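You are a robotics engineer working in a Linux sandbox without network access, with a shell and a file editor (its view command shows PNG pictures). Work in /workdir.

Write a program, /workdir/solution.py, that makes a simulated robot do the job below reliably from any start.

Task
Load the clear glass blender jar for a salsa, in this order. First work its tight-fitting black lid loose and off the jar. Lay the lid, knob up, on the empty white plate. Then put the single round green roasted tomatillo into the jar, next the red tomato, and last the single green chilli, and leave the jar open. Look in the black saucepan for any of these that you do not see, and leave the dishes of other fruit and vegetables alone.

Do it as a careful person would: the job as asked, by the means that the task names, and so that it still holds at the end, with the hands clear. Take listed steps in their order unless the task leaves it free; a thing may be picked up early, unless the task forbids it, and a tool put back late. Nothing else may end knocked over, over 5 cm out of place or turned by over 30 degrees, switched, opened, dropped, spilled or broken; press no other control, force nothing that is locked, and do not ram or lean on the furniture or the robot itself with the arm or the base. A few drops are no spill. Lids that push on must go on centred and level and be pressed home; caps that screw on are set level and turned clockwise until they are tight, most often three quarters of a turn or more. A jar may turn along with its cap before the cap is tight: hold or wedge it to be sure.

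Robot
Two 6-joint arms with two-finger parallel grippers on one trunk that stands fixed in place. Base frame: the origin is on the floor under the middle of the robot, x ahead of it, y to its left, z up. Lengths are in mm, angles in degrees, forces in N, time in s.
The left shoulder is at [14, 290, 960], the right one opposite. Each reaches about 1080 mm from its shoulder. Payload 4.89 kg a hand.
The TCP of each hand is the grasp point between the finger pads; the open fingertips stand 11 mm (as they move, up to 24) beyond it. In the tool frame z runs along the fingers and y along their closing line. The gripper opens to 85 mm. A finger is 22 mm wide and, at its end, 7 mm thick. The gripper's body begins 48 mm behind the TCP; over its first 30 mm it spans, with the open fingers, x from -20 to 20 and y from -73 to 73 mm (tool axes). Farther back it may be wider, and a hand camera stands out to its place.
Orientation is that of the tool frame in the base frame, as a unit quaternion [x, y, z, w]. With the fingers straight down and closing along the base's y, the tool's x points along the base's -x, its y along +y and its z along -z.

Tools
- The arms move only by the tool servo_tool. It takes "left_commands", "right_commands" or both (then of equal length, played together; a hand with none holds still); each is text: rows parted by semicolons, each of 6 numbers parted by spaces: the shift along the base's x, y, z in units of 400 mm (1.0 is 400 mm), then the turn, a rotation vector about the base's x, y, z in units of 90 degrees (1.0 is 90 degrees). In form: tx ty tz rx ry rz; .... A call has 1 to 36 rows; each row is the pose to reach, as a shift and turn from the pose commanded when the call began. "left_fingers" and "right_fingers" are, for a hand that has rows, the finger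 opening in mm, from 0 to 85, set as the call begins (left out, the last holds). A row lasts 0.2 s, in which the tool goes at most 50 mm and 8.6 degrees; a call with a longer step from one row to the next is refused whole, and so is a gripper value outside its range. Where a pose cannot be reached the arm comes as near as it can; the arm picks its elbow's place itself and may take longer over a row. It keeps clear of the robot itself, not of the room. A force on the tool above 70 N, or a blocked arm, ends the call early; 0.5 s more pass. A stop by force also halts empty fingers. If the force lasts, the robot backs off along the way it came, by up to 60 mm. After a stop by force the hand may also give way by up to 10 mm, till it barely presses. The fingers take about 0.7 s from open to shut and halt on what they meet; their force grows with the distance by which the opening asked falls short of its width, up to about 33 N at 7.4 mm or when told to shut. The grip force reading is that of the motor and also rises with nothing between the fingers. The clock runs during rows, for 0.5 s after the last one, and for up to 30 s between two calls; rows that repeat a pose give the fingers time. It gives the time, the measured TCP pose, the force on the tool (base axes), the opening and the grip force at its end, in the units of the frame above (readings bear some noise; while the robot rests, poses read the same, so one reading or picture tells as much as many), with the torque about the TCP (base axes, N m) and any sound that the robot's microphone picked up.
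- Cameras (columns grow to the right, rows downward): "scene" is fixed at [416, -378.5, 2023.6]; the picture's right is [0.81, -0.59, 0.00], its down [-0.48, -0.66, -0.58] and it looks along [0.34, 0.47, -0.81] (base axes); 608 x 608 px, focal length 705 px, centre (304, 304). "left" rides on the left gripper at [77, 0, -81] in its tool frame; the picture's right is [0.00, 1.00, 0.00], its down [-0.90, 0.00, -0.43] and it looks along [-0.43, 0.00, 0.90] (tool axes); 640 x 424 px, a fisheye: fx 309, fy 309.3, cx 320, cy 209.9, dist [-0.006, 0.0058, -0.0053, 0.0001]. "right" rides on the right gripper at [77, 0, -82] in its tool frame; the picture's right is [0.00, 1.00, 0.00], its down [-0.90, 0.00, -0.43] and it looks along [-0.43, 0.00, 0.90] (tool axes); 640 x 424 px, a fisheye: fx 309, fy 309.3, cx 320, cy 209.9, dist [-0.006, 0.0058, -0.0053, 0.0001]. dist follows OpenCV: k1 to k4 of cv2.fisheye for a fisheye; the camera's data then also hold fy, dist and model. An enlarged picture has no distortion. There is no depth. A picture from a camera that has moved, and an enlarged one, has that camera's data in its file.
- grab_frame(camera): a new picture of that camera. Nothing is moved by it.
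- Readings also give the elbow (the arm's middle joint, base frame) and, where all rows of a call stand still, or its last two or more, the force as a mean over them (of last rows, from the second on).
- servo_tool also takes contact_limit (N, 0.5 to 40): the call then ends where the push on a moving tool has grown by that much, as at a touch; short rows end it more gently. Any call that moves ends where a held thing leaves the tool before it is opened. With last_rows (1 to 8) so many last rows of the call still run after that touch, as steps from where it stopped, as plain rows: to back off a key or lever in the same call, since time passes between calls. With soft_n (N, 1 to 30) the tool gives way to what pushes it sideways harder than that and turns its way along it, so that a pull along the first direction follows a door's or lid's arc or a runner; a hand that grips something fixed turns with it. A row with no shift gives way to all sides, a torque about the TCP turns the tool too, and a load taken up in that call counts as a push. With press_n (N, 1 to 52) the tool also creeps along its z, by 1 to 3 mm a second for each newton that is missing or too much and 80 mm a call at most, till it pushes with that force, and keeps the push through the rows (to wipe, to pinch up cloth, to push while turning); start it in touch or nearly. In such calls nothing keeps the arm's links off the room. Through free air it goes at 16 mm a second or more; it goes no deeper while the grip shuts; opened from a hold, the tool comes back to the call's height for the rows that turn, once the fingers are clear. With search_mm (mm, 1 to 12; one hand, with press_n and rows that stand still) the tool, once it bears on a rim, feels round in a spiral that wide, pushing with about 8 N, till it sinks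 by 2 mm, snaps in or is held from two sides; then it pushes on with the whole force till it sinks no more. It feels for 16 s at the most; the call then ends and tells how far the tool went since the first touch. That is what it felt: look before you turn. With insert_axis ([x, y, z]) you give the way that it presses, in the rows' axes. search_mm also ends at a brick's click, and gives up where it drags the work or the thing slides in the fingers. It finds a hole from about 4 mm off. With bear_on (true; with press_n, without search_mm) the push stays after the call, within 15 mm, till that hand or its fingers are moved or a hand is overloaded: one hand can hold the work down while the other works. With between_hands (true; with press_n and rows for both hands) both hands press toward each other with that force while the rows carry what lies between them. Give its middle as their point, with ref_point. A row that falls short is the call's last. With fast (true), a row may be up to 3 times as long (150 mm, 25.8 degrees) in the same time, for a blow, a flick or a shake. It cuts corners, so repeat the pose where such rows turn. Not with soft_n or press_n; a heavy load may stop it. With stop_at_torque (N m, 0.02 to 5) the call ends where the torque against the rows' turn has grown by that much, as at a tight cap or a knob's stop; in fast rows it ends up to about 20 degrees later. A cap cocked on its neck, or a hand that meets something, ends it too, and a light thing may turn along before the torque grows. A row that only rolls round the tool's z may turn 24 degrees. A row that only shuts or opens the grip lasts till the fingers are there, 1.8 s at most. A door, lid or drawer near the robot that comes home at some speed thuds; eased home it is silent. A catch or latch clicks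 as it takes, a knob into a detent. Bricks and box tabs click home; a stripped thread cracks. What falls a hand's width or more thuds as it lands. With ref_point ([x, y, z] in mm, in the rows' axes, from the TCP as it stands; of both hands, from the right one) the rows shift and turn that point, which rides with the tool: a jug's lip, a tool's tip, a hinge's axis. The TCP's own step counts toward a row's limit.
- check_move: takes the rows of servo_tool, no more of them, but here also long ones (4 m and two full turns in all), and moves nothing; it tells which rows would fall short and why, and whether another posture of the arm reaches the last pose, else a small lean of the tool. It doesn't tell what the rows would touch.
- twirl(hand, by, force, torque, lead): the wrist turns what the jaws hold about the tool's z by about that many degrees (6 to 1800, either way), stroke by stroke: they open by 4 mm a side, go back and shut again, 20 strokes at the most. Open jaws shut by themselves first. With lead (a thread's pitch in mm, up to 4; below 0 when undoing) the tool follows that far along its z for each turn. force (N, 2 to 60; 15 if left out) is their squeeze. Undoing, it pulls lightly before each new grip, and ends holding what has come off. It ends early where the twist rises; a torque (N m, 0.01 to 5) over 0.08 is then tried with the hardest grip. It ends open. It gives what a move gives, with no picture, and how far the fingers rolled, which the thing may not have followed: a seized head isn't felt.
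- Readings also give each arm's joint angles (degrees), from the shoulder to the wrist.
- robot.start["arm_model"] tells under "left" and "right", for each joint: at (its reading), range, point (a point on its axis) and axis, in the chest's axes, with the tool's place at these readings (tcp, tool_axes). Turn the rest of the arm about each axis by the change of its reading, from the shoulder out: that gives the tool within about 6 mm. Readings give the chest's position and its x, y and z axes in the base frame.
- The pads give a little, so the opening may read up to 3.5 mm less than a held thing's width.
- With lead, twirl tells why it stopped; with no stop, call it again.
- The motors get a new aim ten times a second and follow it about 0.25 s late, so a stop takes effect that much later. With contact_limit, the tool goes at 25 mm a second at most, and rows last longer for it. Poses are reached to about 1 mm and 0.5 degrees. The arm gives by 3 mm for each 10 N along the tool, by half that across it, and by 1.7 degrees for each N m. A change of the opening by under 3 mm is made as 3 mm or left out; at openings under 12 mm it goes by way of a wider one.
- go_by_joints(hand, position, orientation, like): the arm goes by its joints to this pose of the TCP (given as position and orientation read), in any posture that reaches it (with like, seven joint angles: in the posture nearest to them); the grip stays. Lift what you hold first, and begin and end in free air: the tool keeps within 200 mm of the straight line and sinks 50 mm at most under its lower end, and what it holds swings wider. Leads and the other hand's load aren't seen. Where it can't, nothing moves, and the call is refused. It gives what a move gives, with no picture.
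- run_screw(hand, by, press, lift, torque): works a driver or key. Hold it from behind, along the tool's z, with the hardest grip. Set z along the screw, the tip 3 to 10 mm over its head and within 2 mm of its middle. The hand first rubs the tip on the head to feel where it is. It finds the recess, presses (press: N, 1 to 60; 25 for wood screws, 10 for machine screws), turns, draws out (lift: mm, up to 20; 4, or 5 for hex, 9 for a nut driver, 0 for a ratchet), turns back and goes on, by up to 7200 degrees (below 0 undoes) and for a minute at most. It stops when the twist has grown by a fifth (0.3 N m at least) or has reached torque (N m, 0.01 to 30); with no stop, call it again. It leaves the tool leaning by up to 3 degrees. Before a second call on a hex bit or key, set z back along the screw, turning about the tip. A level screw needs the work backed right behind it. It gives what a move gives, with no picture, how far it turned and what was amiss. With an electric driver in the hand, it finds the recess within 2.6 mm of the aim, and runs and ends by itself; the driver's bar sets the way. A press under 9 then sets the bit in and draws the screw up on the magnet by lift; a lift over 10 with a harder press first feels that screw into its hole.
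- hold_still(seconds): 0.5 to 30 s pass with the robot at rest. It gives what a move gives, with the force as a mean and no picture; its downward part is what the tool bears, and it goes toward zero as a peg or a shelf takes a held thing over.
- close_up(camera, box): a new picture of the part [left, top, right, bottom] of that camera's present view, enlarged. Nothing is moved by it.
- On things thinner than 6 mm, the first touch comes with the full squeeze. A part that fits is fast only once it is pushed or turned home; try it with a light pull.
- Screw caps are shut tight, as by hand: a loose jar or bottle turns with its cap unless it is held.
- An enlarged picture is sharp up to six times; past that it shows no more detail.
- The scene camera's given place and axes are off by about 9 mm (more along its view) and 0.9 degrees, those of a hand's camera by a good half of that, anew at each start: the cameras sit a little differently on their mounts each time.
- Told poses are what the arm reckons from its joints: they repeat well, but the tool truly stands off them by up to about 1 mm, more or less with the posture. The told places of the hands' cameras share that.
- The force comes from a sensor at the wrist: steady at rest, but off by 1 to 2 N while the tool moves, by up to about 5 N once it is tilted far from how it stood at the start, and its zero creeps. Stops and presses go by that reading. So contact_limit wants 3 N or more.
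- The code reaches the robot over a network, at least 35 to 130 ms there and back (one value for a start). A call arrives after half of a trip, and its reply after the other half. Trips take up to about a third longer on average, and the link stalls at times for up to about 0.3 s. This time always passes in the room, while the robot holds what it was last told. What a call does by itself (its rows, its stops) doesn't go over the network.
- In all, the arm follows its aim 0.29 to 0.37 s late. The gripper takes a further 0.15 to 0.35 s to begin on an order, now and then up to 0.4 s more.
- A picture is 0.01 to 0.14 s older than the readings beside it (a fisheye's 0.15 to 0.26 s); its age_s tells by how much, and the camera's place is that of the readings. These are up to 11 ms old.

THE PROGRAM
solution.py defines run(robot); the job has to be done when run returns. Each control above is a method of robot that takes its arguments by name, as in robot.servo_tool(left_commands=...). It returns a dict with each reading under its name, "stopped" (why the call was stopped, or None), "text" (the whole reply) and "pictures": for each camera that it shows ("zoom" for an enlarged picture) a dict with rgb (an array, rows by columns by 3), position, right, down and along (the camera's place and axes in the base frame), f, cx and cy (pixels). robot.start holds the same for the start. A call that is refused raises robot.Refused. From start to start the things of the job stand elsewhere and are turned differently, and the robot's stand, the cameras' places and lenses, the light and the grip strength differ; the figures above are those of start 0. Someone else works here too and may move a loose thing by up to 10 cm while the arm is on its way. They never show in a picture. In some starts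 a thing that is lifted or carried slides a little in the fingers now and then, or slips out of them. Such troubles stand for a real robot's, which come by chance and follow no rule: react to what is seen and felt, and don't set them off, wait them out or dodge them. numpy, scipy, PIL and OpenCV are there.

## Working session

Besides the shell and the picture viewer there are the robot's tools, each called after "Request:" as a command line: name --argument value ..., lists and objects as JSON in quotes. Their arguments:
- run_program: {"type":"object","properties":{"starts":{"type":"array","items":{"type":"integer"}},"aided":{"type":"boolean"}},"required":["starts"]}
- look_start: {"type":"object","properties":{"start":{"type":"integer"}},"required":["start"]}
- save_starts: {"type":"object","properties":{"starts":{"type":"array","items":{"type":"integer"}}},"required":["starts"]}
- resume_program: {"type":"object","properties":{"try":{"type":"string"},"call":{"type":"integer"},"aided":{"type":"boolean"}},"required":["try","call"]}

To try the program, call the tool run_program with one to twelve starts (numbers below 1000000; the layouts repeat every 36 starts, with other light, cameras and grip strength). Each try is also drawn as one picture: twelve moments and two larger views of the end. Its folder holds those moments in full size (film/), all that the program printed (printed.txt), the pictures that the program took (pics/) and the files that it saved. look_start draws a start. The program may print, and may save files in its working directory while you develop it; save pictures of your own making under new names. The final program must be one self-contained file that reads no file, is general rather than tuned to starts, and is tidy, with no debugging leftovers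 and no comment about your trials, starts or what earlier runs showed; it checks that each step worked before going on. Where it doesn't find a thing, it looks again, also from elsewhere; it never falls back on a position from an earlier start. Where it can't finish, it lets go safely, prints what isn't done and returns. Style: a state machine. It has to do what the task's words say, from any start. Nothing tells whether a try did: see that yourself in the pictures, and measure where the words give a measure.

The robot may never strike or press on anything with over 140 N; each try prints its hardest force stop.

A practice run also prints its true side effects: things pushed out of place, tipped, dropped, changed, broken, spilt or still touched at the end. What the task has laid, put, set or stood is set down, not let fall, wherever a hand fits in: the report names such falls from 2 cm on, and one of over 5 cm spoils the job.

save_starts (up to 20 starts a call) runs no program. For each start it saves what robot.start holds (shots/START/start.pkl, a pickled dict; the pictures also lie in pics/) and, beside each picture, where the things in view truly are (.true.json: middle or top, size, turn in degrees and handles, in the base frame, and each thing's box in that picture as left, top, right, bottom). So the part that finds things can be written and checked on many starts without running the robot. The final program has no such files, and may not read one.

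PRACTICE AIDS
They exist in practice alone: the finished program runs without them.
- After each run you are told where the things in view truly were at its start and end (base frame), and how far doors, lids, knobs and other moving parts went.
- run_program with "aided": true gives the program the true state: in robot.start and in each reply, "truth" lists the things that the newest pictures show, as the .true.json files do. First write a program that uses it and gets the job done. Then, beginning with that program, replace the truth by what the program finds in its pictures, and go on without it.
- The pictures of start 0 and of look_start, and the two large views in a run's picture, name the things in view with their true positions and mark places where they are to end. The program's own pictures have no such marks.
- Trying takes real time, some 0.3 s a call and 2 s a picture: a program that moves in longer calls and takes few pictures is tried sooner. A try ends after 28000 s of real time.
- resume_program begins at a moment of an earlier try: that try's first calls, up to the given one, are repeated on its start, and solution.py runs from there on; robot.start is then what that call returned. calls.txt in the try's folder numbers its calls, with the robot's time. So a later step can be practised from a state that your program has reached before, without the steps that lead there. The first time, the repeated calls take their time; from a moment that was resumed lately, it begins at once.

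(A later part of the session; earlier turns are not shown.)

```bash
cd /workdir && cat src/d_plan.py src/e_see.py src/f_drive.py
```

```text
# ---------------------------------------------------------------- choosing poses and ways

ROUND = np.arange(0.0, 360.0, 5.0)
RELEASE_GAP = 14.0


@dataclass
class Reach:
    """A tool pose, and the way (a shift) from it to the pose from which it is approached."""
    hand: str
    position: np.ndarray
    frame: np.ndarray
    way_out: np.ndarray
    score: float

    @property
    def before(self):
        return self.position + self.way_out


def reach_ease(joints):
    """Up to 0 for postures that are well within the arm's ranges, lower near their ends."""
    slack = np.minimum(joints - JOINT_LOW, JOINT_HIGH - joints)
    return np.nan_to_num((np.minimum(slack - (10, 10, 14, 10, 12, 10), 0.0) * (1, 1, 0.6, 1, 0.5, 0.4)).sum(-1),
                         nan=-1e3)


def best_reach(space, positions, frames, ways_out, merit, least, plenty, now=None):
    """Of many poses, the one with the best sum of merit, clearance (from least to plenty) and ease, or None."""
    joints = joints_for(space.hand, positions, frames)
    merit = merit + reach_ease(joints)
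    if now is not None:
        merit = merit - 0.025 * np.nan_to_num(np.abs(joints - now)).max(-1)
    order = np.flatnonzero(within_range(joints))
    order = order[np.argsort(-merit[order])]
    ways_out = np.broadcast_to(ways_out, positions.shape)
    best = None
    for first in range(0, len(order), 250):
        rows = order[first:first + 250]
        if best is not None and merit[rows[0]] + plenty <= best.score:
            break
        room = space.along(positions[rows], frames[rows], [ways_out[rows] * s for s in (0, 0.2, 0.45, 0.7, 1)])
        score = np.where(room >= least, merit[rows] + np.minimum(room, plenty), -np.inf)
        top = np.argmax(score)
        if np.isfinite(score[top]) and (best is None or score[top] > best.score):
            row = rows[top]
            best = Reach(space.hand, positions[row], frames[row], ways_out[row], score[top])
    return best


def frames_toward(hand, point, pitches, rolls, spread=80, step=10):
    """Tool frames that head roughly from the arm toward a point, with their pitch."""
    ahead = bearing(point - arm_base(hand))
    yaw, pitch, roll = grid(ahead + np.arange(-spread, spread + 1, step), pitches, rolls)
    return tool_frames(yaw, pitch, roll), pitch


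def pinch_positions(middle, frames, width, floor, gap):
    """TCP positions that put a thing's middle between the pads, raised till the fingertips clear its floor."""
    positions = middle - frames[..., 2] * (fingertip(width) - 14.0)
    lowest = positions[:, 2] + (frames[:, 2, :] @ pad_corners(width).T).min(-1)
    return positions + np.maximum(floor + gap - lowest, 0.0)[:, None] * UP


def spread_for(kind):
    """The opening with which an ingredient is approached."""
    return max(kind.width + 23.0, 56.0)


def plan_pick(space, item, now=None):
    """The best way to pinch an ingredient across its waist."""
    kind = item.kind
    space = replace(space, opening=spread_for(kind)).allowing(**{kind.name: 6.0})
    frames, pitch = frames_toward(space.hand, item.middle, np.arange(25, 101, 5), np.arange(-180, 180, 5), 90, 7.5)
    closing = frames[..., 1]
    slope = np.degrees(np.arcsin(np.abs(closing[:, 2])))
    askew = np.degrees(np.arcsin(np.abs(unit(closing * (1, 1, 0)) @ heading(item.yaw)))) * kind.is_long
    keep = (slope < 0.55 * kind.height) & (askew < 42.0)
    frames, pitch, slope, askew = frames[keep], pitch[keep], slope[keep], askew[keep]
    positions = pinch_positions(item.middle, frames, kind.width, item.middle[2] - kind.height / 2, 3.0)
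    merit = -0.04 * slope ** 2 - 0.015 * askew ** 2 - 0.08 * np.abs(pitch - 85.0)
    options = []
    for way_out, bonus in ((-90.0 * frames[..., 2], 0.0), (75.0 * UP, -3.0)):
        hidden = is_hidden(space.world, positions + way_out + frames @ CAMERA_PLACE, item.middle)
        options.append(best_reach(space, positions, frames, way_out, merit + bonus - 8.0 * hidden, 3.0, 14.0, now))
    return max((o for o in options if o), key=lambda o: o.score, default=None)


def is_hidden(world, cameras, point):
    """Whether the pan's wall stands between each camera and the point."""
    if world.pan is None:
        return np.zeros(len(cameras), bool)
    sight = point + np.linspace(0.12, 0.8, 18)[:, None, None] * (cameras - point)
    return world.distances(sight)["pan"]().min(0) < 14.0


def plan_drop(space, kind, held, now=None):
    """The best pose, as deep as the hand fits, from which an ingredient (at `held` in the tool frame) is let go."""
    jar = space.world.jar
    frames, _ = frames_toward(space.hand, jar, np.arange(15, 91, 7.5), np.arange(-180, 180, 15), 60, 15)
    frames = frames[np.abs(frames[:, 2, 1]) < 0.3]
    room = RIM_R - JAR_WALL - kind.length / 2 - 8.0
    index, height, short = grid(np.arange(len(frames)), RIM_Z + np.array([-70, -55, -40, -25, -10, 5, 20, 35]),
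                                np.array([0.0, 0.5, 1.0]) * min(room, 30.0))
    frames = frames[index.astype(int)]
    toward_arm = unit((arm_base(space.hand) - jar) * (1, 1, 0))
    middles = at_height(jar, 0.0) + height[:, None] * UP + short[:, None] * toward_arm
    ways_out = np.maximum(RIM_Z + kind.height / 2 + 35.0 - height, 25.0)[:, None] * UP
    merit = -0.09 * (height - RIM_Z) - 0.15 * short
    space = replace(space, opening=kind.width + RELEASE_GAP)
    return best_reach(space, middles - frames @ held, frames, ways_out, merit, 7.0, 14.0, now)


def plan_put(space, spots, merit, held, frame, now=None):
    """The best pose that brings the point `held` of the tool to one of the spots, tilted as in the given frame."""
    spot, turn = grid(np.arange(len(spots)), ROUND[::2])
    spot, frames = spot.astype(int), yawed(turn) @ frame
    return best_reach(space, spots[spot] - frames @ held, frames, 60.0 * UP, merit[spot], 2.0, 14.0, now)


@dataclass
class Grips:
    """A few ways to grip something that stands round an upright axis, each at all the bearings in ROUND."""
    positions: np.ndarray
    frames: np.ndarray
    ways_out: np.ndarray
    merit: np.ndarray

    @classmethod
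    def about(cls, axis, positions, frames, ways_out, merit):
        turns = yawed(ROUND)
        return cls(axis + np.einsum("aij,kj->kai", turns, positions - axis), turns @ frames[:, None],
                   np.einsum("aij,kj->kai", turns, ways_out), merit[:, None] + 0.0 * ROUND)

    def rate(self, space, shifts=(0.0,)):
        """Clearance and ease of each grip and of its way in, the least over the given shifts."""
        positions, frames, ways = (a.reshape(-1, *a.shape[2:]) for a in (self.positions, self.frames, self.ways_out))
        room = np.min([space.along(positions + shift, frames, [ways * s for s in (0, 0.3, 0.65, 1)])
                       for shift in shifts], 0)
        ease = np.min([reach_ease(joints_for(space.hand, positions + shift + ways * s, frames))
                       for shift in shifts for s in (0, 1)], 0)
        return room.reshape(self.merit.shape), ease.reshape(self.merit.shape)

    def scores(self, room, ease):
        return np.where(room >= 5.0, self.merit + np.minimum(room, 14.0) + ease, -np.inf)

    def best(self, hand, scores, now=None):
        if now is not None:
            scores = scores - 0.025 * np.nan_to_num(np.abs(joints_for(hand, self.positions, self.frames) - now)).max(-1)
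        top = np.unravel_index(np.argmax(scores), scores.shape)
        if not np.isfinite(scores[top]):
            return None
        return Reach(hand, self.positions[top], self.frames[top], self.ways_out[top], scores[top])


def knob_grips(knob):
    pitch, roll = grid([30, 40, 50, 60, 70, 80, 90], [0, 180])
    frames = tool_frames(0.0, pitch, roll)
    positions = pinch_positions(knob, frames, 2 * KNOB_R, knob[2] - KNOB_Z + LID_Z, 5.0)
    return Grips.about(knob, positions, frames, -85.0 * frames[..., 2], -0.2 * (90.0 - pitch))


def handle_grips(jar):
    """Grips on the handle's upright bar; the second index is the handle's bearing."""
    askew, pitch, roll = grid([-12, 0, 12], [8, 18, 30, 42], [0, 180])
    frames = tool_frames(180.0 + askew, pitch, roll)
    bar = at_height(jar + HANDLE_R * heading(0.0), (HANDLE_LOW_Z + HANDLE_TOP_Z) / 2 + 5.0)
    merit = -0.3 * np.abs(askew) - 0.1 * np.abs(pitch - 18.0)
    return Grips.about(jar, bar - 6.0 * frames[..., 2], frames, -90.0 * frames[..., 2], merit)


def rim_grips(jar):
    """Grips with one finger inside the jar's wall and one outside it, as deep as the fingers' links allow."""
    yaw, pitch, roll = grid([-90, 90], [35, 43, 52, 62, 75, 90], [0, 180])
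    frames = Rotation.from_euler("y", WALL_LEAN, degrees=True).as_matrix() @ tool_frames(yaw, pitch, roll)
    sin, cos = np.sin(np.radians(pitch))[:, None], np.cos(np.radians(pitch))[:, None]
    wall = at_height(jar + (RIM_R - 3.0) * heading(0.0), RIM_Z)
    positions = (wall + np.maximum(10.0 + 12.0 * cos - 23.0 * sin, -2.0) * UP
                 - np.maximum(24.0 * cos - 11.0 * sin - 3.0, 0.0) * heading(yaw))
    return Grips.about(jar, positions, frames, 24.0 * sin * UP - 32.0 * frames[..., 2], -0.3 * (90.0 - pitch))


def plan_stroke(space, grips, wanted, now=None):
    """A grip from which the jar can be turned as far as may be toward the wanted angle: (reach, angle) or None."""
    sense, step = int(np.sign(wanted)), ROUND[1]
    at_start = grips.scores(*grips.rate(space))
    on_the_way = grips.scores(*grips.rate(space.allowing(handle=TOUCH)))
    joints = joints_for(space.hand, grips.positions, grips.frames)
    on_the_way[~(np.abs(joints - np.roll(joints, sense, 1)).max(-1) < 25.0)] = -np.inf
    best, worst = None, at_start
    for count in range(1, int(np.ceil(abs(wanted) / step)) + 1):
        worst = np.minimum(worst, np.roll(on_the_way, -sense * count, 1))
        angle = min(count * step, abs(wanted))
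        reach = grips.best(space.hand, worst + 0.35 * angle + 6.0 * (angle == abs(wanted)), now)
        if reach is not None and (best is None or reach.score > best[0].score):
            best = reach, sense * angle
    return best


def find_way(space, start, goal, margin, least_x=None):
    """Joint angles to pass, from start to goal, that keep the margin clear wherever the ends allow it; or None."""
    ends = np.array([start, goal])
    places, frames, _ = arm_shape(space.hand, ends)
    ends = np.clip(ends, JOINT_LOW, JOINT_HIGH)
    room = space.clearance(ends)

    def is_free(joints):
        positions = arm_shape(space.hand, joints)[0]
        eased = room - 1.5 + 0.12 * norm(positions[:, None] - places)
        free = space.clearance(joints) >= np.minimum(margin, eased.min(-1))
        return free if least_x is None else free & (positions[:, 0] >= least_x)

    def edge_is_free(a, b):
        count = int(np.abs(b - a) @ (1, 1, 0.7, 0.4, 0.35, 0.15) / 1.3) + 3
        joints = a + np.linspace(0, 1, count)[:, None] * (b - a)
        return is_free(joints[2::5]).all() and is_free(joints).all()

    if edge_is_free(*ends):
        return [start, goal]
    rise, back, aside = grid([0, 60, 130, 220, 320], [0, 80, 180, 300], [-100, 0, 100])
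    nodes = []
    for share in (0.0, 0.5, 1.0):
        place, frame, _ = arm_shape(space.hand, ends[0] + share * (ends[1] - ends[0]))
        ahead = bearing(place - arm_base(space.hand))
        shifts = rise[:, None] * UP - back[:, None] * heading(ahead) + aside[:, None] * heading(ahead + 90.0)
        nodes.append(joints_for(space.hand, place + shifts, frame))
    nodes = np.vstack(nodes)
    nodes = nodes[within_range(nodes)]
    nodes = np.vstack([ends, nodes[is_free(nodes)]])
    positions = arm_shape(space.hand, nodes)[0]
    cost = norm(positions[:, None] - positions) + 1.5 * np.abs(nodes[:, None] - nodes).max(-1) + 40.0
    queue, came_from, tested = [(cost[0, 1], 0.0, 0, 0)], {}, 0
    while queue and tested < 1500:
        _, so_far, node, parent = heapq.heappop(queue)
        if node in came_from:
            continue
        tested += 1
        if node != parent and not edge_is_free(nodes[parent], nodes[node]):
            continue
        came_from[node] = parent
        if node == 1:
            way = [1]
            while way[-1] != 0:
                way.append(came_from[way[-1]])
            return [start] + [nodes[i] for i in way[-2:0:-1]] + [goal]
        for other in range(len(nodes)):
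            if other not in came_from:
                length = so_far + cost[node, other]
                heapq.heappush(queue, (length + 1.4 * cost[other, 1] * (other != 1), length, other, node))
    return None


# ---------------------------------------------------------------- seeing

class Eyes:
    def __init__(self, driver):
        self.driver = driver

    def look(self, camera, bodies):
        return self.driver.robot.grab_frame(camera=camera)["pictures"][camera]

    def first_look(self, bodies):
        return self.driver.robot.start["pictures"]["scene"]


# ---------------------------------------------------------------- moving the robot

class Trouble(Exception):
    """A step did not work."""


class Driver:
    """The robot's controls, in absolute poses, and its newest readings."""
    MAX_ROWS = 36

    def __init__(self, robot):
        self.robot = robot
        self.readings = dict(robot.start)
        self.asked = {hand: OPEN for hand in HANDS}

    def pose(self, hand):
        frame = Rotation.from_quat(self.readings[hand + "_orientation"]).as_matrix()
        return np.array(self.readings[hand + "_position"], float), frame

    def joints(self, hand):
        return np.array(self.readings[hand + "_joint angles"], float)[[0, 1, 3, 4, 5, 6]]

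    def opening(self, hand):
        return self.readings[hand + "_opening"]

    def grip_force(self, hand):
        return self.readings[hand + "_grip_force"]

    def load(self, hand):
        """The downward force on the hand at rest."""
        self.readings.update(self.robot.hold_still(seconds=0.5))
        return -self.readings.get(hand + "_mean force", self.readings[hand + "_wrist_force"])[2]

    def servo(self, hand, rows, fingers=None, **options):
        """One call of servo_tool. Tells whether it was stopped."""
        options[hand + "_commands"] = ";".join(" ".join(f"{v:.5f}" for v in row) for row in rows)
        if fingers is not None:
            options[hand + "_fingers"] = self.asked[hand] = float(np.clip(fingers, 0.0, OPEN))
        try:
            self.readings.update(self.robot.servo_tool(**options))
        except self.robot.Refused as refusal:
            raise Trouble(f"a move was refused: {refusal}") from refusal
        return bool(self.readings["stopped"])

    def fingers(self, hand, opening):
        for _ in range(2):
            if not self.servo(hand, np.zeros((1, 6)), opening):
                break

    def follow(self, hand, positions, frames, step=42.0, turn=7.0, fingers=None, **options):
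        """Go along closely spaced poses, at most `step` and `turn` a row. Tells whether the end was reached."""
        joints = np.nan_to_num(joints_for(hand, positions, frames))
        rows = np.max([norm(np.diff(positions, axis=0)) / step, turn_between(frames[1:], frames[:-1]) / turn,
                       np.abs(wrap(np.diff(joints, axis=0))).max(-1).clip(0.0, 4.0) / 9.0], 0)
        progress = np.r_[0.0, np.cumsum(rows)]
        marks = np.r_[np.arange(progress[-1] - 0.45, 0.0, -1.0)[::-1], progress[-1], progress[-1]]
        picks = list(np.searchsorted(progress, marks).clip(0, len(progress) - 1))
        while picks:
            position, frame = self.pose(hand)
            turned = np.maximum.accumulate(turn_between(frames[picks], frame))
            count = int(np.clip((turned < 160.0).sum(), 1, self.MAX_ROWS - 2))
            part, picks = picks[:count], picks[count:]
            part += part[-1:] * (2 if picks else 0)
            turns = Rotation.from_matrix(frames[part] @ frame.T).as_rotvec(degrees=True)
            stopped = self.servo(hand, np.c_[(positions[part] - position) / 400.0, turns / 90.0], fingers, **options)
            fingers = None
            position, frame = self.pose(hand)
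            if stopped or norm(position - positions[part[-1]]) > 7.0 or turn_between(frame, frames[part[-1]]) > 3.0:
                return False
        return True

    def line(self, hand, position, frame=None, **options):
        start, start_frame = self.pose(hand)
        turn = Rotation.from_matrix((start_frame if frame is None else frame) @ start_frame.T).as_rotvec()
        share = np.linspace(0.0, 1.0, 200)[:, None]
        return self.follow(hand, start + share * (position - start),
                           Rotation.from_rotvec(share * turn).as_matrix() @ start_frame, **options)

    def shift(self, hand, by, **options):
        return self.line(hand, self.pose(hand)[0] + by, **options)

    def arc(self, hand, axis, angle, **options):
        start, frame = self.pose(hand)
        turns = yawed(np.linspace(0.0, angle, 400))
        return self.follow(hand, axis + turns @ (start - axis), turns @ frame, **options)

    def travel(self, hand, way, **options):
        """Go through joint angles."""
        joints = np.vstack([np.linspace(a, b, 400) for a, b in zip(way, way[1:])])
        positions, frames, _ = arm_shape(hand, joints)
        return self.follow(hand, positions, frames, **options)
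```

```bash
cd /workdir && cat src/g_job.py
```

```text
# ---------------------------------------------------------------- the job

class State(Enum):
    SURVEY = "look round"
    CHOOSE = "choose the next step"
    SLIDE_JAR = "slide the shut jar"
    TURN_JAR = "turn the jar's handle to the right hand"
    PULL_LID = "pull the lid off"
    TAKE_LID = "take the loose lid"
    LAY_LID = "lay the lid on the plate"
    PICK = "pick an ingredient up"
    DELIVER = "put it into the jar"
    SET_DOWN = "set it down within reach"
    TURN_BACK = "turn the jar back"
    CHECK = "check the result"
    RECOVER = "recover"
    GIVE_UP = "give up"
    DONE = "done"


@dataclass
class Held:
    """What a hand carries; its middle and spheres are in the tool frame."""
    hand: str
    kind: Kind  # None for the lid
    middle: np.ndarray
    spheres: np.ndarray
    frame: np.ndarray  # the tool's frame when it was picked up
    width: float


# Poses as (position, yaw, pitch).
REST = {"left": ((500, 470, 1340), 0, 70), "right": ((500, -450, 1340), 0, 70)}
LOOKOUTS = ({"left": ((630, 330, 1370), -5, 66), "right": ((690, -190, 1370), 10, 68)},
            {"left": ((760, 520, 1330), -35, 68), "right": ((700, -330, 1330), 35, 66)},
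            {"left": ((760, 200, 1370), -10, 72), "right": ((780, -260, 1300), 0, 80)})
PLATE_LOOKOUT = ((620, -20, 1370), 60, 72)
WAY_MARGIN = 32.0
GOOD_SCORE = -4.0
MOST_TROUBLES = 10
MOST_STEPS = 90


class Job:
    def __init__(self, robot):
        self.driver = Driver(robot)
        self.eyes = Eyes(self.driver)
        self.world = World()
        self.held = None
        self.loaded = []            # the ingredients that are in the jar
        self.turned = 0.0           # how far the robot has turned the jar
        self.slid = None            # how far it has slid the jar, while that stands aside
        self.blocked = None         # an ingredient that the jar stands in the way of
        self.way_is_checked = False
        self.way_out = {hand: None for hand in HANDS}  # where a hand that is among things backs out to
        self.troubles = 0
        self.surveys = 0

    # ------------------------------------------------------------ the state machine

    def run(self):
        steps = {State.SURVEY: self.survey, State.CHOOSE: self.choose, State.SLIDE_JAR: self.slide_jar,
                 State.TURN_JAR: self.turn_jar, State.PULL_LID: self.pull_lid, State.TAKE_LID: self.take_lid,
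                 State.LAY_LID: self.lay_lid, State.PICK: self.pick, State.DELIVER: self.deliver,
                 State.SET_DOWN: self.set_down, State.TURN_BACK: self.turn_back, State.CHECK: self.check,
                 State.RECOVER: self.recover, State.GIVE_UP: self.give_up}
        state, count = State.SURVEY, 0
        while state is not State.DONE:
            count += 1
            if count > MOST_STEPS or self.troubles > MOST_TROUBLES:
                state = State.GIVE_UP
            try:
                state = steps[state]()
            except Trouble as trouble:
                print(f"Could not {state.value}: {trouble}.")
                self.troubles += 1
                state = State.RECOVER
        print("Not done: " + "; ".join(self.undone()) + "." if self.undone() else "The jar is loaded and open.")

    def undone(self):
        lid = [] if self.world.plate is not None and self.world.lid_is_laid else ["the lid is not on the plate"]
        return lid + [f"the {kind.name} is not in the jar" for kind in self.remaining()]

    def remaining(self):
        return [kind for kind in RECIPE if kind not in self.loaded]

    def choose(self):
        world = self.world
        if self.held is not None:
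            if self.held.kind is None:
                return State.LAY_LID
            return State.SET_DOWN if world.lid_is_on else State.DELIVER
        if world.lid_is_on:
            if not self.way_is_checked:
                self.way_is_checked = True
                self.blocked = next((k for k in world.items if self.pick_score(k, world.jar) < GOOD_SCORE), None)
            if (self.blocked is None) != (self.slid is None):
                return State.SLIDE_JAR
            if self.blocked is not None:
                return State.PICK
            return State.TURN_JAR if self.turn_needed() else State.PULL_LID
        if not world.lid_is_laid:
            return State.TAKE_LID
        if self.remaining():
            return State.PICK
        return State.TURN_BACK if abs(self.turned) > 10.0 else State.CHECK

    # ------------------------------------------------------------ looking

    def bodies(self):
        return {hand: body_spheres(hand, self.driver.joints(hand), self.driver.opening(hand), self.load(hand))
                for hand in HANDS}

    def look(self, *cameras):
        return [self.eyes.look(camera, self.bodies()) for camera in cameras]

    def survey(self):
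        """Find everything, from other places as long as something is missing."""
        views = [] if self.surveys else [self.eyes.first_look(self.bodies())]
        self.surveys += 1
        for lookout in LOOKOUTS:
            for hand in HANDS:
                if self.load(hand) is None:
                    self.go_to(hand, *lookout[hand])
            views += self.look("left", "right", "scene")
            missing = self.take_stock(views)
            if not missing:
                return State.CHOOSE
        raise Trouble("did not find " + ", ".join(missing))

    def take_stock(self, views):
        """Bring the world up to date from views of the whole place; gives the names of what is missing."""
        world = self.world
        if world.stove_edge is None:
            world.stove_edge = find_stove_edge(views)
        found = {"pan": find_pan(views, world), "plate": find_plate(views, world)}
        if not (self.held is not None and self.held.kind is None):
            found["knob"] = find_knob(views, world)
        lid_is_on = found.get("knob") is not None and found["knob"][2] > RIM_Z
        found["jar"] = at_height(found["knob"], COUNTER_Z) if lid_is_on else find_jar(views, world)
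        for name, place in found.items():
            if place is not None:
                setattr(world, name, place)
        missing = [name for name, place in found.items() if place is None]
        if "jar" in missing:
            return missing
        world.handle = find_handle(views, world)
        if world.handle is None and lid_is_on:
            missing.append("handle")
        for kind in self.remaining():
            world.items.pop(kind, None)
            if self.held is None or self.held.kind != kind:
                item = find_item(kind, views, world)
                if item is None:
                    missing.append(kind.name)
                elif norm(item.middle[:2] - world.jar[:2]) < COLLAR_R:
                    self.loaded.append(kind)
                else:
                    world.items[kind] = item
        if not world.clutter:
            world.clutter = find_clutter(views, world)
        return missing

    def measure_knob(self, hand):
        """Measure the knob from near by; gives how far it is from where it was thought to be."""
        world = self.world
        knob = find_knob(self.look(hand), world, world.knob)
        if knob is None:
            raise Trouble("the knob is not in sight")
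        shift, world.knob = knob - world.knob, knob
        if world.lid_is_on:
            world.jar = at_height(knob, COUNTER_Z)
        return shift

    def measure_jar(self, hand):
        world = self.world
        jar = find_jar(self.look(hand), world, world.jar)
        if jar is None:
            raise Trouble("the jar is not in sight")
        shift, world.jar = jar - world.jar, jar
        return shift

    def measure_handle(self, hand):
        world, views = self.world, self.look(hand)
        before = world.jar + HANDLE_R * heading(world.handle)
        jar = find_jar(views, world, world.jar)
        if jar is None:
            raise Trouble("the jar is not in sight")
        world.jar, world.knob = jar, at_height(jar, KNOB_Z)
        handle = find_handle(views, world, world.handle)
        if handle is None:
            raise Trouble("the handle is not in sight")
        world.handle = handle
        return world.jar + HANDLE_R * heading(world.handle) - before

    def measure_item(self, hand, kind):
        world, before = self.world, self.world.items[kind]
        views = self.look(hand)
        item = find_item(kind, views, world, before.middle)
        if item is None:
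            raise Trouble(f"the {kind.name} is not in sight")
        world.items[kind] = item
        has_turned = kind.is_long and abs(wrap(2.0 * (item.yaw - before.yaw))) > 24.0
        return None if has_turned else item.middle - before.middle

    # ------------------------------------------------------------ moving

    def load(self, hand):
        return self.held.spheres if self.held is not None and self.held.hand == hand else None

    def space(self, hand, opening=None, world=None):
        opening = self.driver.opening(hand) if opening is None else opening
        return Space(world or self.world, hand, opening, self.bodies()[OTHER[hand]], self.load(hand))

    def go(self, hand, position, frame, fingers=None):
        """Go to a pose in free air by a way that is clear of everything."""
        self.back_out(hand)
        for _ in range(3):
            start, goal = self.driver.joints(hand), joints_for(hand, position, frame)
            if np.abs(goal - start).max() < 0.3:
                if fingers is not None and abs(fingers - self.driver.asked[hand]) > 1.0:
                    self.driver.fingers(hand, fingers)
                return
            space = self.space(hand, max(self.driver.opening(hand), fingers or 0.0))
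            least_x = None
            if self.load(hand) is not None:
                least_x = min(self.driver.pose(hand)[0][0], position[0]) - 25.0
            ways = (find_way(space, start, goal, margin, least_x) for margin in (WAY_MARGIN, WAY_MARGIN / 2))
            way = next((way for way in ways if way), None)
            if way is None:
                raise Trouble(f"there is no clear way for the {hand} hand")
            arrived = self.driver.travel(hand, way, fingers=fingers)
            self.check_hold(hand)
            if arrived:
                return
        raise Trouble(f"the {hand} hand did not arrive")

    def go_to(self, hand, position, yaw, pitch):
        self.go(hand, np.array(position, float), tool_frames(yaw, pitch, 0.0), None if self.load(hand) is not None else OPEN)

    def rest(self, hand):
        self.go_to(hand, *REST[hand])

    def back_out(self, hand):
        """Leave the narrow place that the hand is in by the way it came."""
        goal, self.way_out[hand] = self.way_out[hand], None
        if goal is not None:
            for _ in range(2):
                if self.driver.line(hand, goal, step=30.0):
                    break
            self.check_hold(hand)

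    def check_hold(self, hand):
        if self.load(hand) is None:
            return
        opening, force = self.driver.opening(hand), self.driver.grip_force(hand)
        if force < 1.5 or opening < self.held.width - 12.0:
            self.held = None
            raise Trouble("the load has left the fingers")

    def come_near(self, hand, plan, measure, opening=None):
        """Go to the start of a reach and measure its aim from there, anew till the aim is where it was expected."""
        for _ in range(5):
            reach = plan()
            if reach is None:
                raise Trouble(f"the {hand} hand cannot reach it")
            self.go(hand, reach.before, reach.frame, opening)
            shift = measure(hand)
            if shift is not None and norm(shift) < 7.0:
                return replace(reach, position=reach.position + shift)
        raise Trouble("its place is not steady")

    def enter(self, reach):
        """Go the last, straight way slowly, and no further than to a touch."""
        hand = reach.hand
        self.way_out[hand] = reach.before
        if norm(self.driver.pose(hand)[0] - reach.before) > 2.0:
            self.driver.line(hand, reach.position + 0.85 * reach.way_out, reach.frame)
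        for _ in range(2):
            self.driver.line(hand, reach.position, reach.frame, contact_limit=6.0)
            self.check_hold(hand)
            if norm(self.driver.pose(hand)[0] - reach.position) < 4.0:
                return
        raise Trouble(f"the {hand} hand met something")

    def lower(self, reach):
        """Lower the load till it is borne, near the height of the reach, and let go of it."""
        hand = reach.hand
        self.driver.line(hand, reach.position + 18.0 * UP, reach.frame, step=25.0)
        self.check_hold(hand)
        for _ in range(2):
            self.driver.line(hand, reach.position - 6.0 * UP, step=3.0, contact_limit=3.5)
            if self.driver.pose(hand)[0][2] < reach.position[2] + 7.0:
                break
        held, self.held = self.held, None
        position, frame = self.driver.pose(hand)
        self.driver.fingers(hand, held.width + (30.0 if held.kind is None else RELEASE_GAP))
        self.way_out[hand] = position + reach.way_out
        return position + frame @ held.middle

    def take(self, hand, kind, middle, spheres):
        position, frame = self.driver.pose(hand)
        spheres = np.c_[(spheres[:, :3] - position) @ frame, spheres[:, 3]]
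        self.held = Held(hand, kind, (middle - position) @ frame, spheres, frame, self.driver.opening(hand))

    def grip(self, hand, least, most, what):
        """Shut the fingers on something hard and check its width."""
        self.driver.fingers(hand, 0.0)
        if not least < self.driver.opening(hand) < most:
            raise Trouble(f"the fingers missed {what}")

    def squeeze(self, hand, kind):
        """Shut the fingers on an ingredient in small steps, till they hold it without bruising it."""
        opening = kind.width + 6.3
        while opening > 0.65 * kind.width:
            self.driver.fingers(hand, opening)
            if self.driver.grip_force(hand) > 5.0:
                return
            opening -= 3.0
        raise Trouble(f"the fingers missed the {kind.name}")

    # ------------------------------------------------------------ the shut jar

    def pick_score(self, kind, jar):
        """How well an ingredient could be picked up with the jar at this place."""
        world = replace(self.world, jar=jar, knob=at_height(jar, KNOB_Z))
        reaches = [plan_pick(Space(world, hand, OPEN), world.items[kind]) for hand in HANDS]
        return max((reach.score for reach in reaches if reach), default=-np.inf)

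    def knob_space(self, hand):
        return self.space(hand, OPEN).allowing(lid=10.0)

    def shift_that_frees(self, kind):
        """The least slide of the jar after which the ingredient can be picked up well, or None."""
        world = self.world
        for length in (70.0, 100.0, 130.0):
            scores = {}
            for angle in range(0, 360, 45):
                jar = world.jar + length * heading(angle)
                way = np.linspace(world.jar, jar, 5)[:, None] + np.array([15.0, 120.0, 220.0])[:, None] * UP
                room = world.gap(way, "counter", "jar", "handle", "lid", "knob") - (COLLAR_R, HANDLE_R + 5, HANDLE_R + 5)
                if jar[0] >= min(world.counter_front + COLLAR_R + 10.0, world.jar[0]) and room.min() > 10.0:
                    scores[angle] = self.pick_score(kind, jar)
            if scores and max(scores.values()) >= GOOD_SCORE + 4.0:
                return length * heading(max(scores, key=scores.get))
        return None

    def slide_jar(self):
        """Slide the jar out of the way of an ingredient, or back to its place."""
        world, hand = self.world, "left"
        shift = self.shift_that_frees(self.blocked) if self.slid is None else -self.slid
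        if shift is None:
            self.blocked = None
            return State.CHOOSE

        def plan():
            grips = knob_grips(world.knob)
            here = grips.scores(*grips.rate(self.knob_space(hand)))
            free = self.knob_space(hand).allowing(jar=TOUCH, handle=TOUCH, lid=TOUCH, knob=TOUCH)
            there = grips.scores(*grips.rate(free, (shift / 2, shift)))
            return grips.best(hand, np.minimum(here, there), self.driver.joints(hand))

        self.rest(OTHER[hand])
        reach = self.come_near(hand, plan, self.measure_knob, OPEN)
        self.enter(reach)
        self.grip(hand, 30.0, 48.0, "the knob")
        start = self.driver.pose(hand)[0]
        self.driver.line(hand, start + 6.0 * UP, step=3.0)
        self.driver.line(hand, start + 6.0 * UP + shift, step=9.0)
        self.driver.line(hand, at_height(self.driver.pose(hand)[0], start[2]), step=3.0)
        self.driver.fingers(hand, OPEN)
        self.way_out[hand] = self.driver.pose(hand)[0] + reach.way_out
        self.back_out(hand)
        before, world.knob = world.knob, world.knob + shift
        self.measure_knob(hand)
        slid = world.knob - before + (0.0 if self.slid is None else self.slid)
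        self.slid = slid if norm(slid) > 12.0 else None
        return State.CHOOSE

    def turn_needed(self):
        """The least turn of the jar after which the right hand can hold its handle well."""
        world, grips = self.world, handle_grips(self.world.jar)
        scores = grips.scores(*grips.rate(Space(world, "right", 55.0, allow={"handle": TOUCH}))).max(0)
        turns = wrap(ROUND - world.handle)
        if scores[np.argmin(np.abs(turns))] >= min(scores.max() - 4.0, 6.0):
            return 0.0
        good = np.min([np.roll(scores, k) for k in (-2, 0, 2)], 0)
        turns = turns[good >= min(good.max() - 2.0, 9.0)]
        for turn in sorted(np.r_[turns, turns - 360.0 * np.sign(turns)], key=abs):
            bar = world.jar + HANDLE_R * heading(world.handle + np.linspace(0.0, turn, 40))
            sweep = bar[:, None] + (np.array([HANDLE_LOW_Z, HANDLE_TOP_Z]) - COUNTER_Z)[:, None] * UP
            room = world.gap(sweep, "counter", "stove", "jar", "handle", "lid", "knob").min(-1)
            if room.min() >= min(HANDLE_HALF + 8.0, room[0] - 1.0):
                return turn
        raise Trouble("the handle cannot be brought within reach")

    def stroke(self, hand, space, grips, wanted, measure, opening, widths, what):
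        """Grip the jar, turn it about its own axis toward the wanted angle and let go."""
        world, angles = self.world, []

        def plan():
            found = plan_stroke(space(), grips(), wanted, self.driver.joints(hand))
            angles.append(found and found[1])
            return found and found[0]

        self.rest(OTHER[hand])
        reach = self.come_near(hand, plan, measure, opening)
        self.enter(reach)
        self.grip(hand, *widths, what)
        self.driver.arc(hand, world.jar, angles[-1], turn=5.0)
        position, frame = self.driver.pose(hand)
        turn = angles[-1] + wrap(bearing((frame @ reach.frame.T)[:, 0]) - angles[-1])
        self.driver.fingers(hand, opening)
        self.turned += turn
        world.handle = None if world.handle is None else wrap(world.handle + turn)
        self.way_out[hand] = position + yawed(turn) @ reach.way_out
        self.back_out(hand)

    def turn_jar(self):
        hand = "left"
        self.stroke(hand, lambda: self.knob_space(hand), lambda: knob_grips(self.world.knob), self.turn_needed(),
                    self.measure_knob, OPEN, (30.0, 48.0), "the knob")
        self.measure_knob(hand)
        return State.CHOOSE

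    def turn_back(self):
        def stroke_score(hand):
            found = plan_stroke(Space(self.world, hand, 36.0), rim_grips(self.world.jar), -self.turned)
            return found[0].score if found else -np.inf

        hand = max(HANDS, key=stroke_score)
        self.stroke(hand, lambda: self.space(hand, 36.0), lambda: rim_grips(self.world.jar), -self.turned,
                    self.measure_jar, 36.0, (1.5, 16.0), "the jar's wall")
        self.measure_jar(hand)
        return State.CHOOSE

    # ------------------------------------------------------------ the lid

    def plan_knob(self, hand):
        """A grip on the knob with which the lid can also be lifted and laid on the plate."""
        world, grips = self.world, knob_grips(self.world.knob)
        here = grips.scores(*grips.rate(self.knob_space(hand)))
        lifted = grips.scores(*grips.rate(self.knob_space(hand), (55.0 * UP,)))
        laid = knob_grips(at_height(world.plate, PLATE_WELL_Z + LID_HEIGHT))
        there = laid.scores(*laid.rate(Space(replace(world, knob=None), hand, OPEN, allow={"plate": 8.0})))
        scores = np.minimum(np.minimum(here, lifted + 6.0), there.max(1, keepdims=True) + 4.0)
        return grips.best(hand, scores, self.driver.joints(hand))

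    def plan_handle(self, hand):
        world = self.world
        grips = handle_grips(world.jar)
        turn = yawed(world.handle)
        positions = world.jar + (grips.positions[:, 0] - world.jar) @ turn.T
        return best_reach(self.space(hand, 55.0), positions, turn @ grips.frames[:, 0], grips.ways_out[:, 0] @ turn.T,
                          grips.merit[:, 0], 5.0, 14.0, self.driver.joints(hand))

    def pull_lid(self):
        """The right hand holds the jar down by its handle while the left one draws the lid out by its knob."""
        world, driver = self.world, self.driver
        self.rest("left")
        self.enter(self.come_near("right", lambda: self.plan_handle("right"), self.measure_handle, 55.0))
        self.grip("right", 9.0, 28.0, "the handle")
        self.enter(self.come_near("left", lambda: self.plan_knob("left"), self.measure_knob, OPEN))
        empty = driver.load("left")
        self.grip("left", 30.0, 48.0, "the knob")
        start = driver.pose("left")[0]
        self.take("left", None, world.knob, lid_spheres(world.knob))
        for rise in (22.0, 34.0):
            driver.line("left", start + rise * UP, step=4.0)
            self.check_hold("left")
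            if driver.load("left") - empty < 4.5:
                break
        else:
            driver.line("left", start, step=4.0)
            self.held = None
            raise Trouble("it is still fast")
        world.knob = None
        self.way_out["left"] = start + 55.0 * UP
        driver.fingers("right", 55.0)
        self.back_out("left")
        self.back_out("right")
        return State.CHOOSE

    def take_lid(self):
        world, hand = self.world, "left"
        self.rest(OTHER[hand])
        self.enter(self.come_near(hand, lambda: self.plan_knob(hand), self.measure_knob, OPEN))
        self.grip(hand, 30.0, 48.0, "the knob")
        self.take(hand, None, world.knob, lid_spheres(world.knob))
        world.knob = None
        self.way_out[hand] = self.driver.pose(hand)[0] + 55.0 * UP
        self.back_out(hand)
        return State.CHOOSE

    def lay_lid(self):
        world, held = self.world, self.held
        hand = held.hand

        def plan():
            spot = at_height(world.plate, PLATE_WELL_Z + LID_HEIGHT)
            space = self.space(hand, 70.0).allowing(plate=TOUCH, counter=8.0)
            return plan_put(space, spot[None], np.zeros(1), held.middle, held.frame, self.driver.joints(hand))

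        def measure(_):
            self.go_to(OTHER[hand], *PLATE_LOOKOUT)
            plate = find_plate(self.look(*HANDS, "scene"), world, world.plate)
            if plate is None:
                raise Trouble("the plate is not in sight")
            shift, world.plate = plate - world.plate, plate
            return shift

        reach = self.come_near(hand, plan, measure)
        world.knob = self.lower(reach)
        self.way_out[hand] -= 50.0 * reach.frame[:, 2]
        self.back_out(hand)
        self.measure_knob(hand)
        return State.CHOOSE

    # ------------------------------------------------------------ the ingredients

    def pick(self):
        world = self.world
        kind = self.blocked if world.lid_is_on else self.remaining()[0]
        if kind not in world.items:
            raise Trouble(f"the {kind.name} has not been found")

        def worth(hand):
            reach = plan_pick(Space(world, hand, OPEN), world.items[kind])
            if reach is None:
                return -np.inf
            delivers = world.lid_is_on or plan_drop(Space(world, hand, OPEN), kind, np.zeros(3)) is not None
            return reach.score + 30.0 * delivers

        hand = max(HANDS, key=worth)
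        self.rest(OTHER[hand])
        reach = self.come_near(hand, lambda: plan_pick(self.space(hand), world.items[kind], self.driver.joints(hand)),
                               lambda _: self.measure_item(hand, kind), spread_for(kind))
        self.enter(reach)
        self.squeeze(hand, kind)
        item = world.items.pop(kind)
        self.take(hand, kind, item.middle, item.spheres())
        self.back_out(hand)
        return State.CHOOSE

    def deliver(self):
        world, held = self.world, self.held
        hand, kind = held.hand, held.kind

        def plan():
            return plan_drop(self.space(hand), kind, held.middle, self.driver.joints(hand))

        if plan() is None:
            return State.SET_DOWN
        reach = self.come_near(hand, plan, self.measure_jar)
        self.enter(reach)
        self.held = None
        self.driver.fingers(hand, held.width + RELEASE_GAP)
        self.back_out(hand)
        if not is_in_jar(kind, self.look(hand), world):
            return State.SURVEY
        self.loaded.append(kind)
        return State.CHOOSE

    def set_down(self):
        """Lay the ingredient on a free spot of the counter from which it can be brought to the jar."""
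        world, held = self.world, self.held
        hand, kind = held.hand, held.kind
        x, y = grid(world.counter_front + np.arange(60, 330, 30), world.stove_edge + np.arange(70, 700, 30))
        spots = np.c_[x, y, np.full(len(x), COUNTER_Z + kind.height / 2)]
        later = world if self.slid is None else replace(world, jar=world.jar - self.slid, knob=None)
        room = np.minimum(*(w.gap(spots + 60.0 * UP, "counter", "stove") for w in (world, later)))
        room = np.minimum(room, world.gap(spots, "counter"))
        taker = max(HANDS, key=lambda h: -norm(later.jar - arm_base(h)))
        merit = 0.1 * np.minimum(room, 120.0) - 0.05 * np.maximum(norm(spots - arm_base(taker)) - 780.0, 0.0)
        merit -= 0.01 * norm(spots - self.driver.pose(hand)[0])
        spots, merit = spots[room > 50.0], merit[room > 50.0]
        space = self.space(hand, kind.width + RELEASE_GAP).allowing(counter=6.0)
        reach = plan_put(space, spots, merit, held.middle, held.frame, self.driver.joints(hand))
        if reach is None:
            raise Trouble("there is no free spot")
        self.go(hand, reach.before, reach.frame)
        core = (self.driver.pose(hand)[1] @ (held.spheres[-1, :3] - held.spheres[0, :3]))
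        world.items[kind] = Item(kind, self.lower(reach), bearing(core))
        self.back_out(hand)
        self.blocked = None
        return State.CHOOSE

    # ------------------------------------------------------------ ending and recovering

    def check(self):
        """With both hands clear, see that all is still as it should be."""
        for hand in HANDS:
            self.go_to(hand, *LOOKOUTS[0][hand])
        self.take_stock(self.look("left", "right", "scene"))
        return State.CHOOSE if self.undone() else State.DONE

    def recover(self):
        for hand in HANDS:
            if self.load(hand) is None and self.way_out[hand] is not None:
                self.driver.fingers(hand, min(self.driver.opening(hand) + 25.0, OPEN))
        return State.SURVEY

    def give_up(self):
        """Set down what is held, let go and draw both hands back."""
        self.troubles = 0
        endings = [self.set_down if self.held.kind else self.lay_lid] if self.held is not None else []
        for ending in endings + [self.recover] + [lambda hand=hand: self.rest(hand) for hand in HANDS]:
            try:
                ending()
            except Trouble as trouble:
                print(f"While giving up: {trouble}.")
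        return State.DONE


def run(robot):
    Job(robot).run()
```

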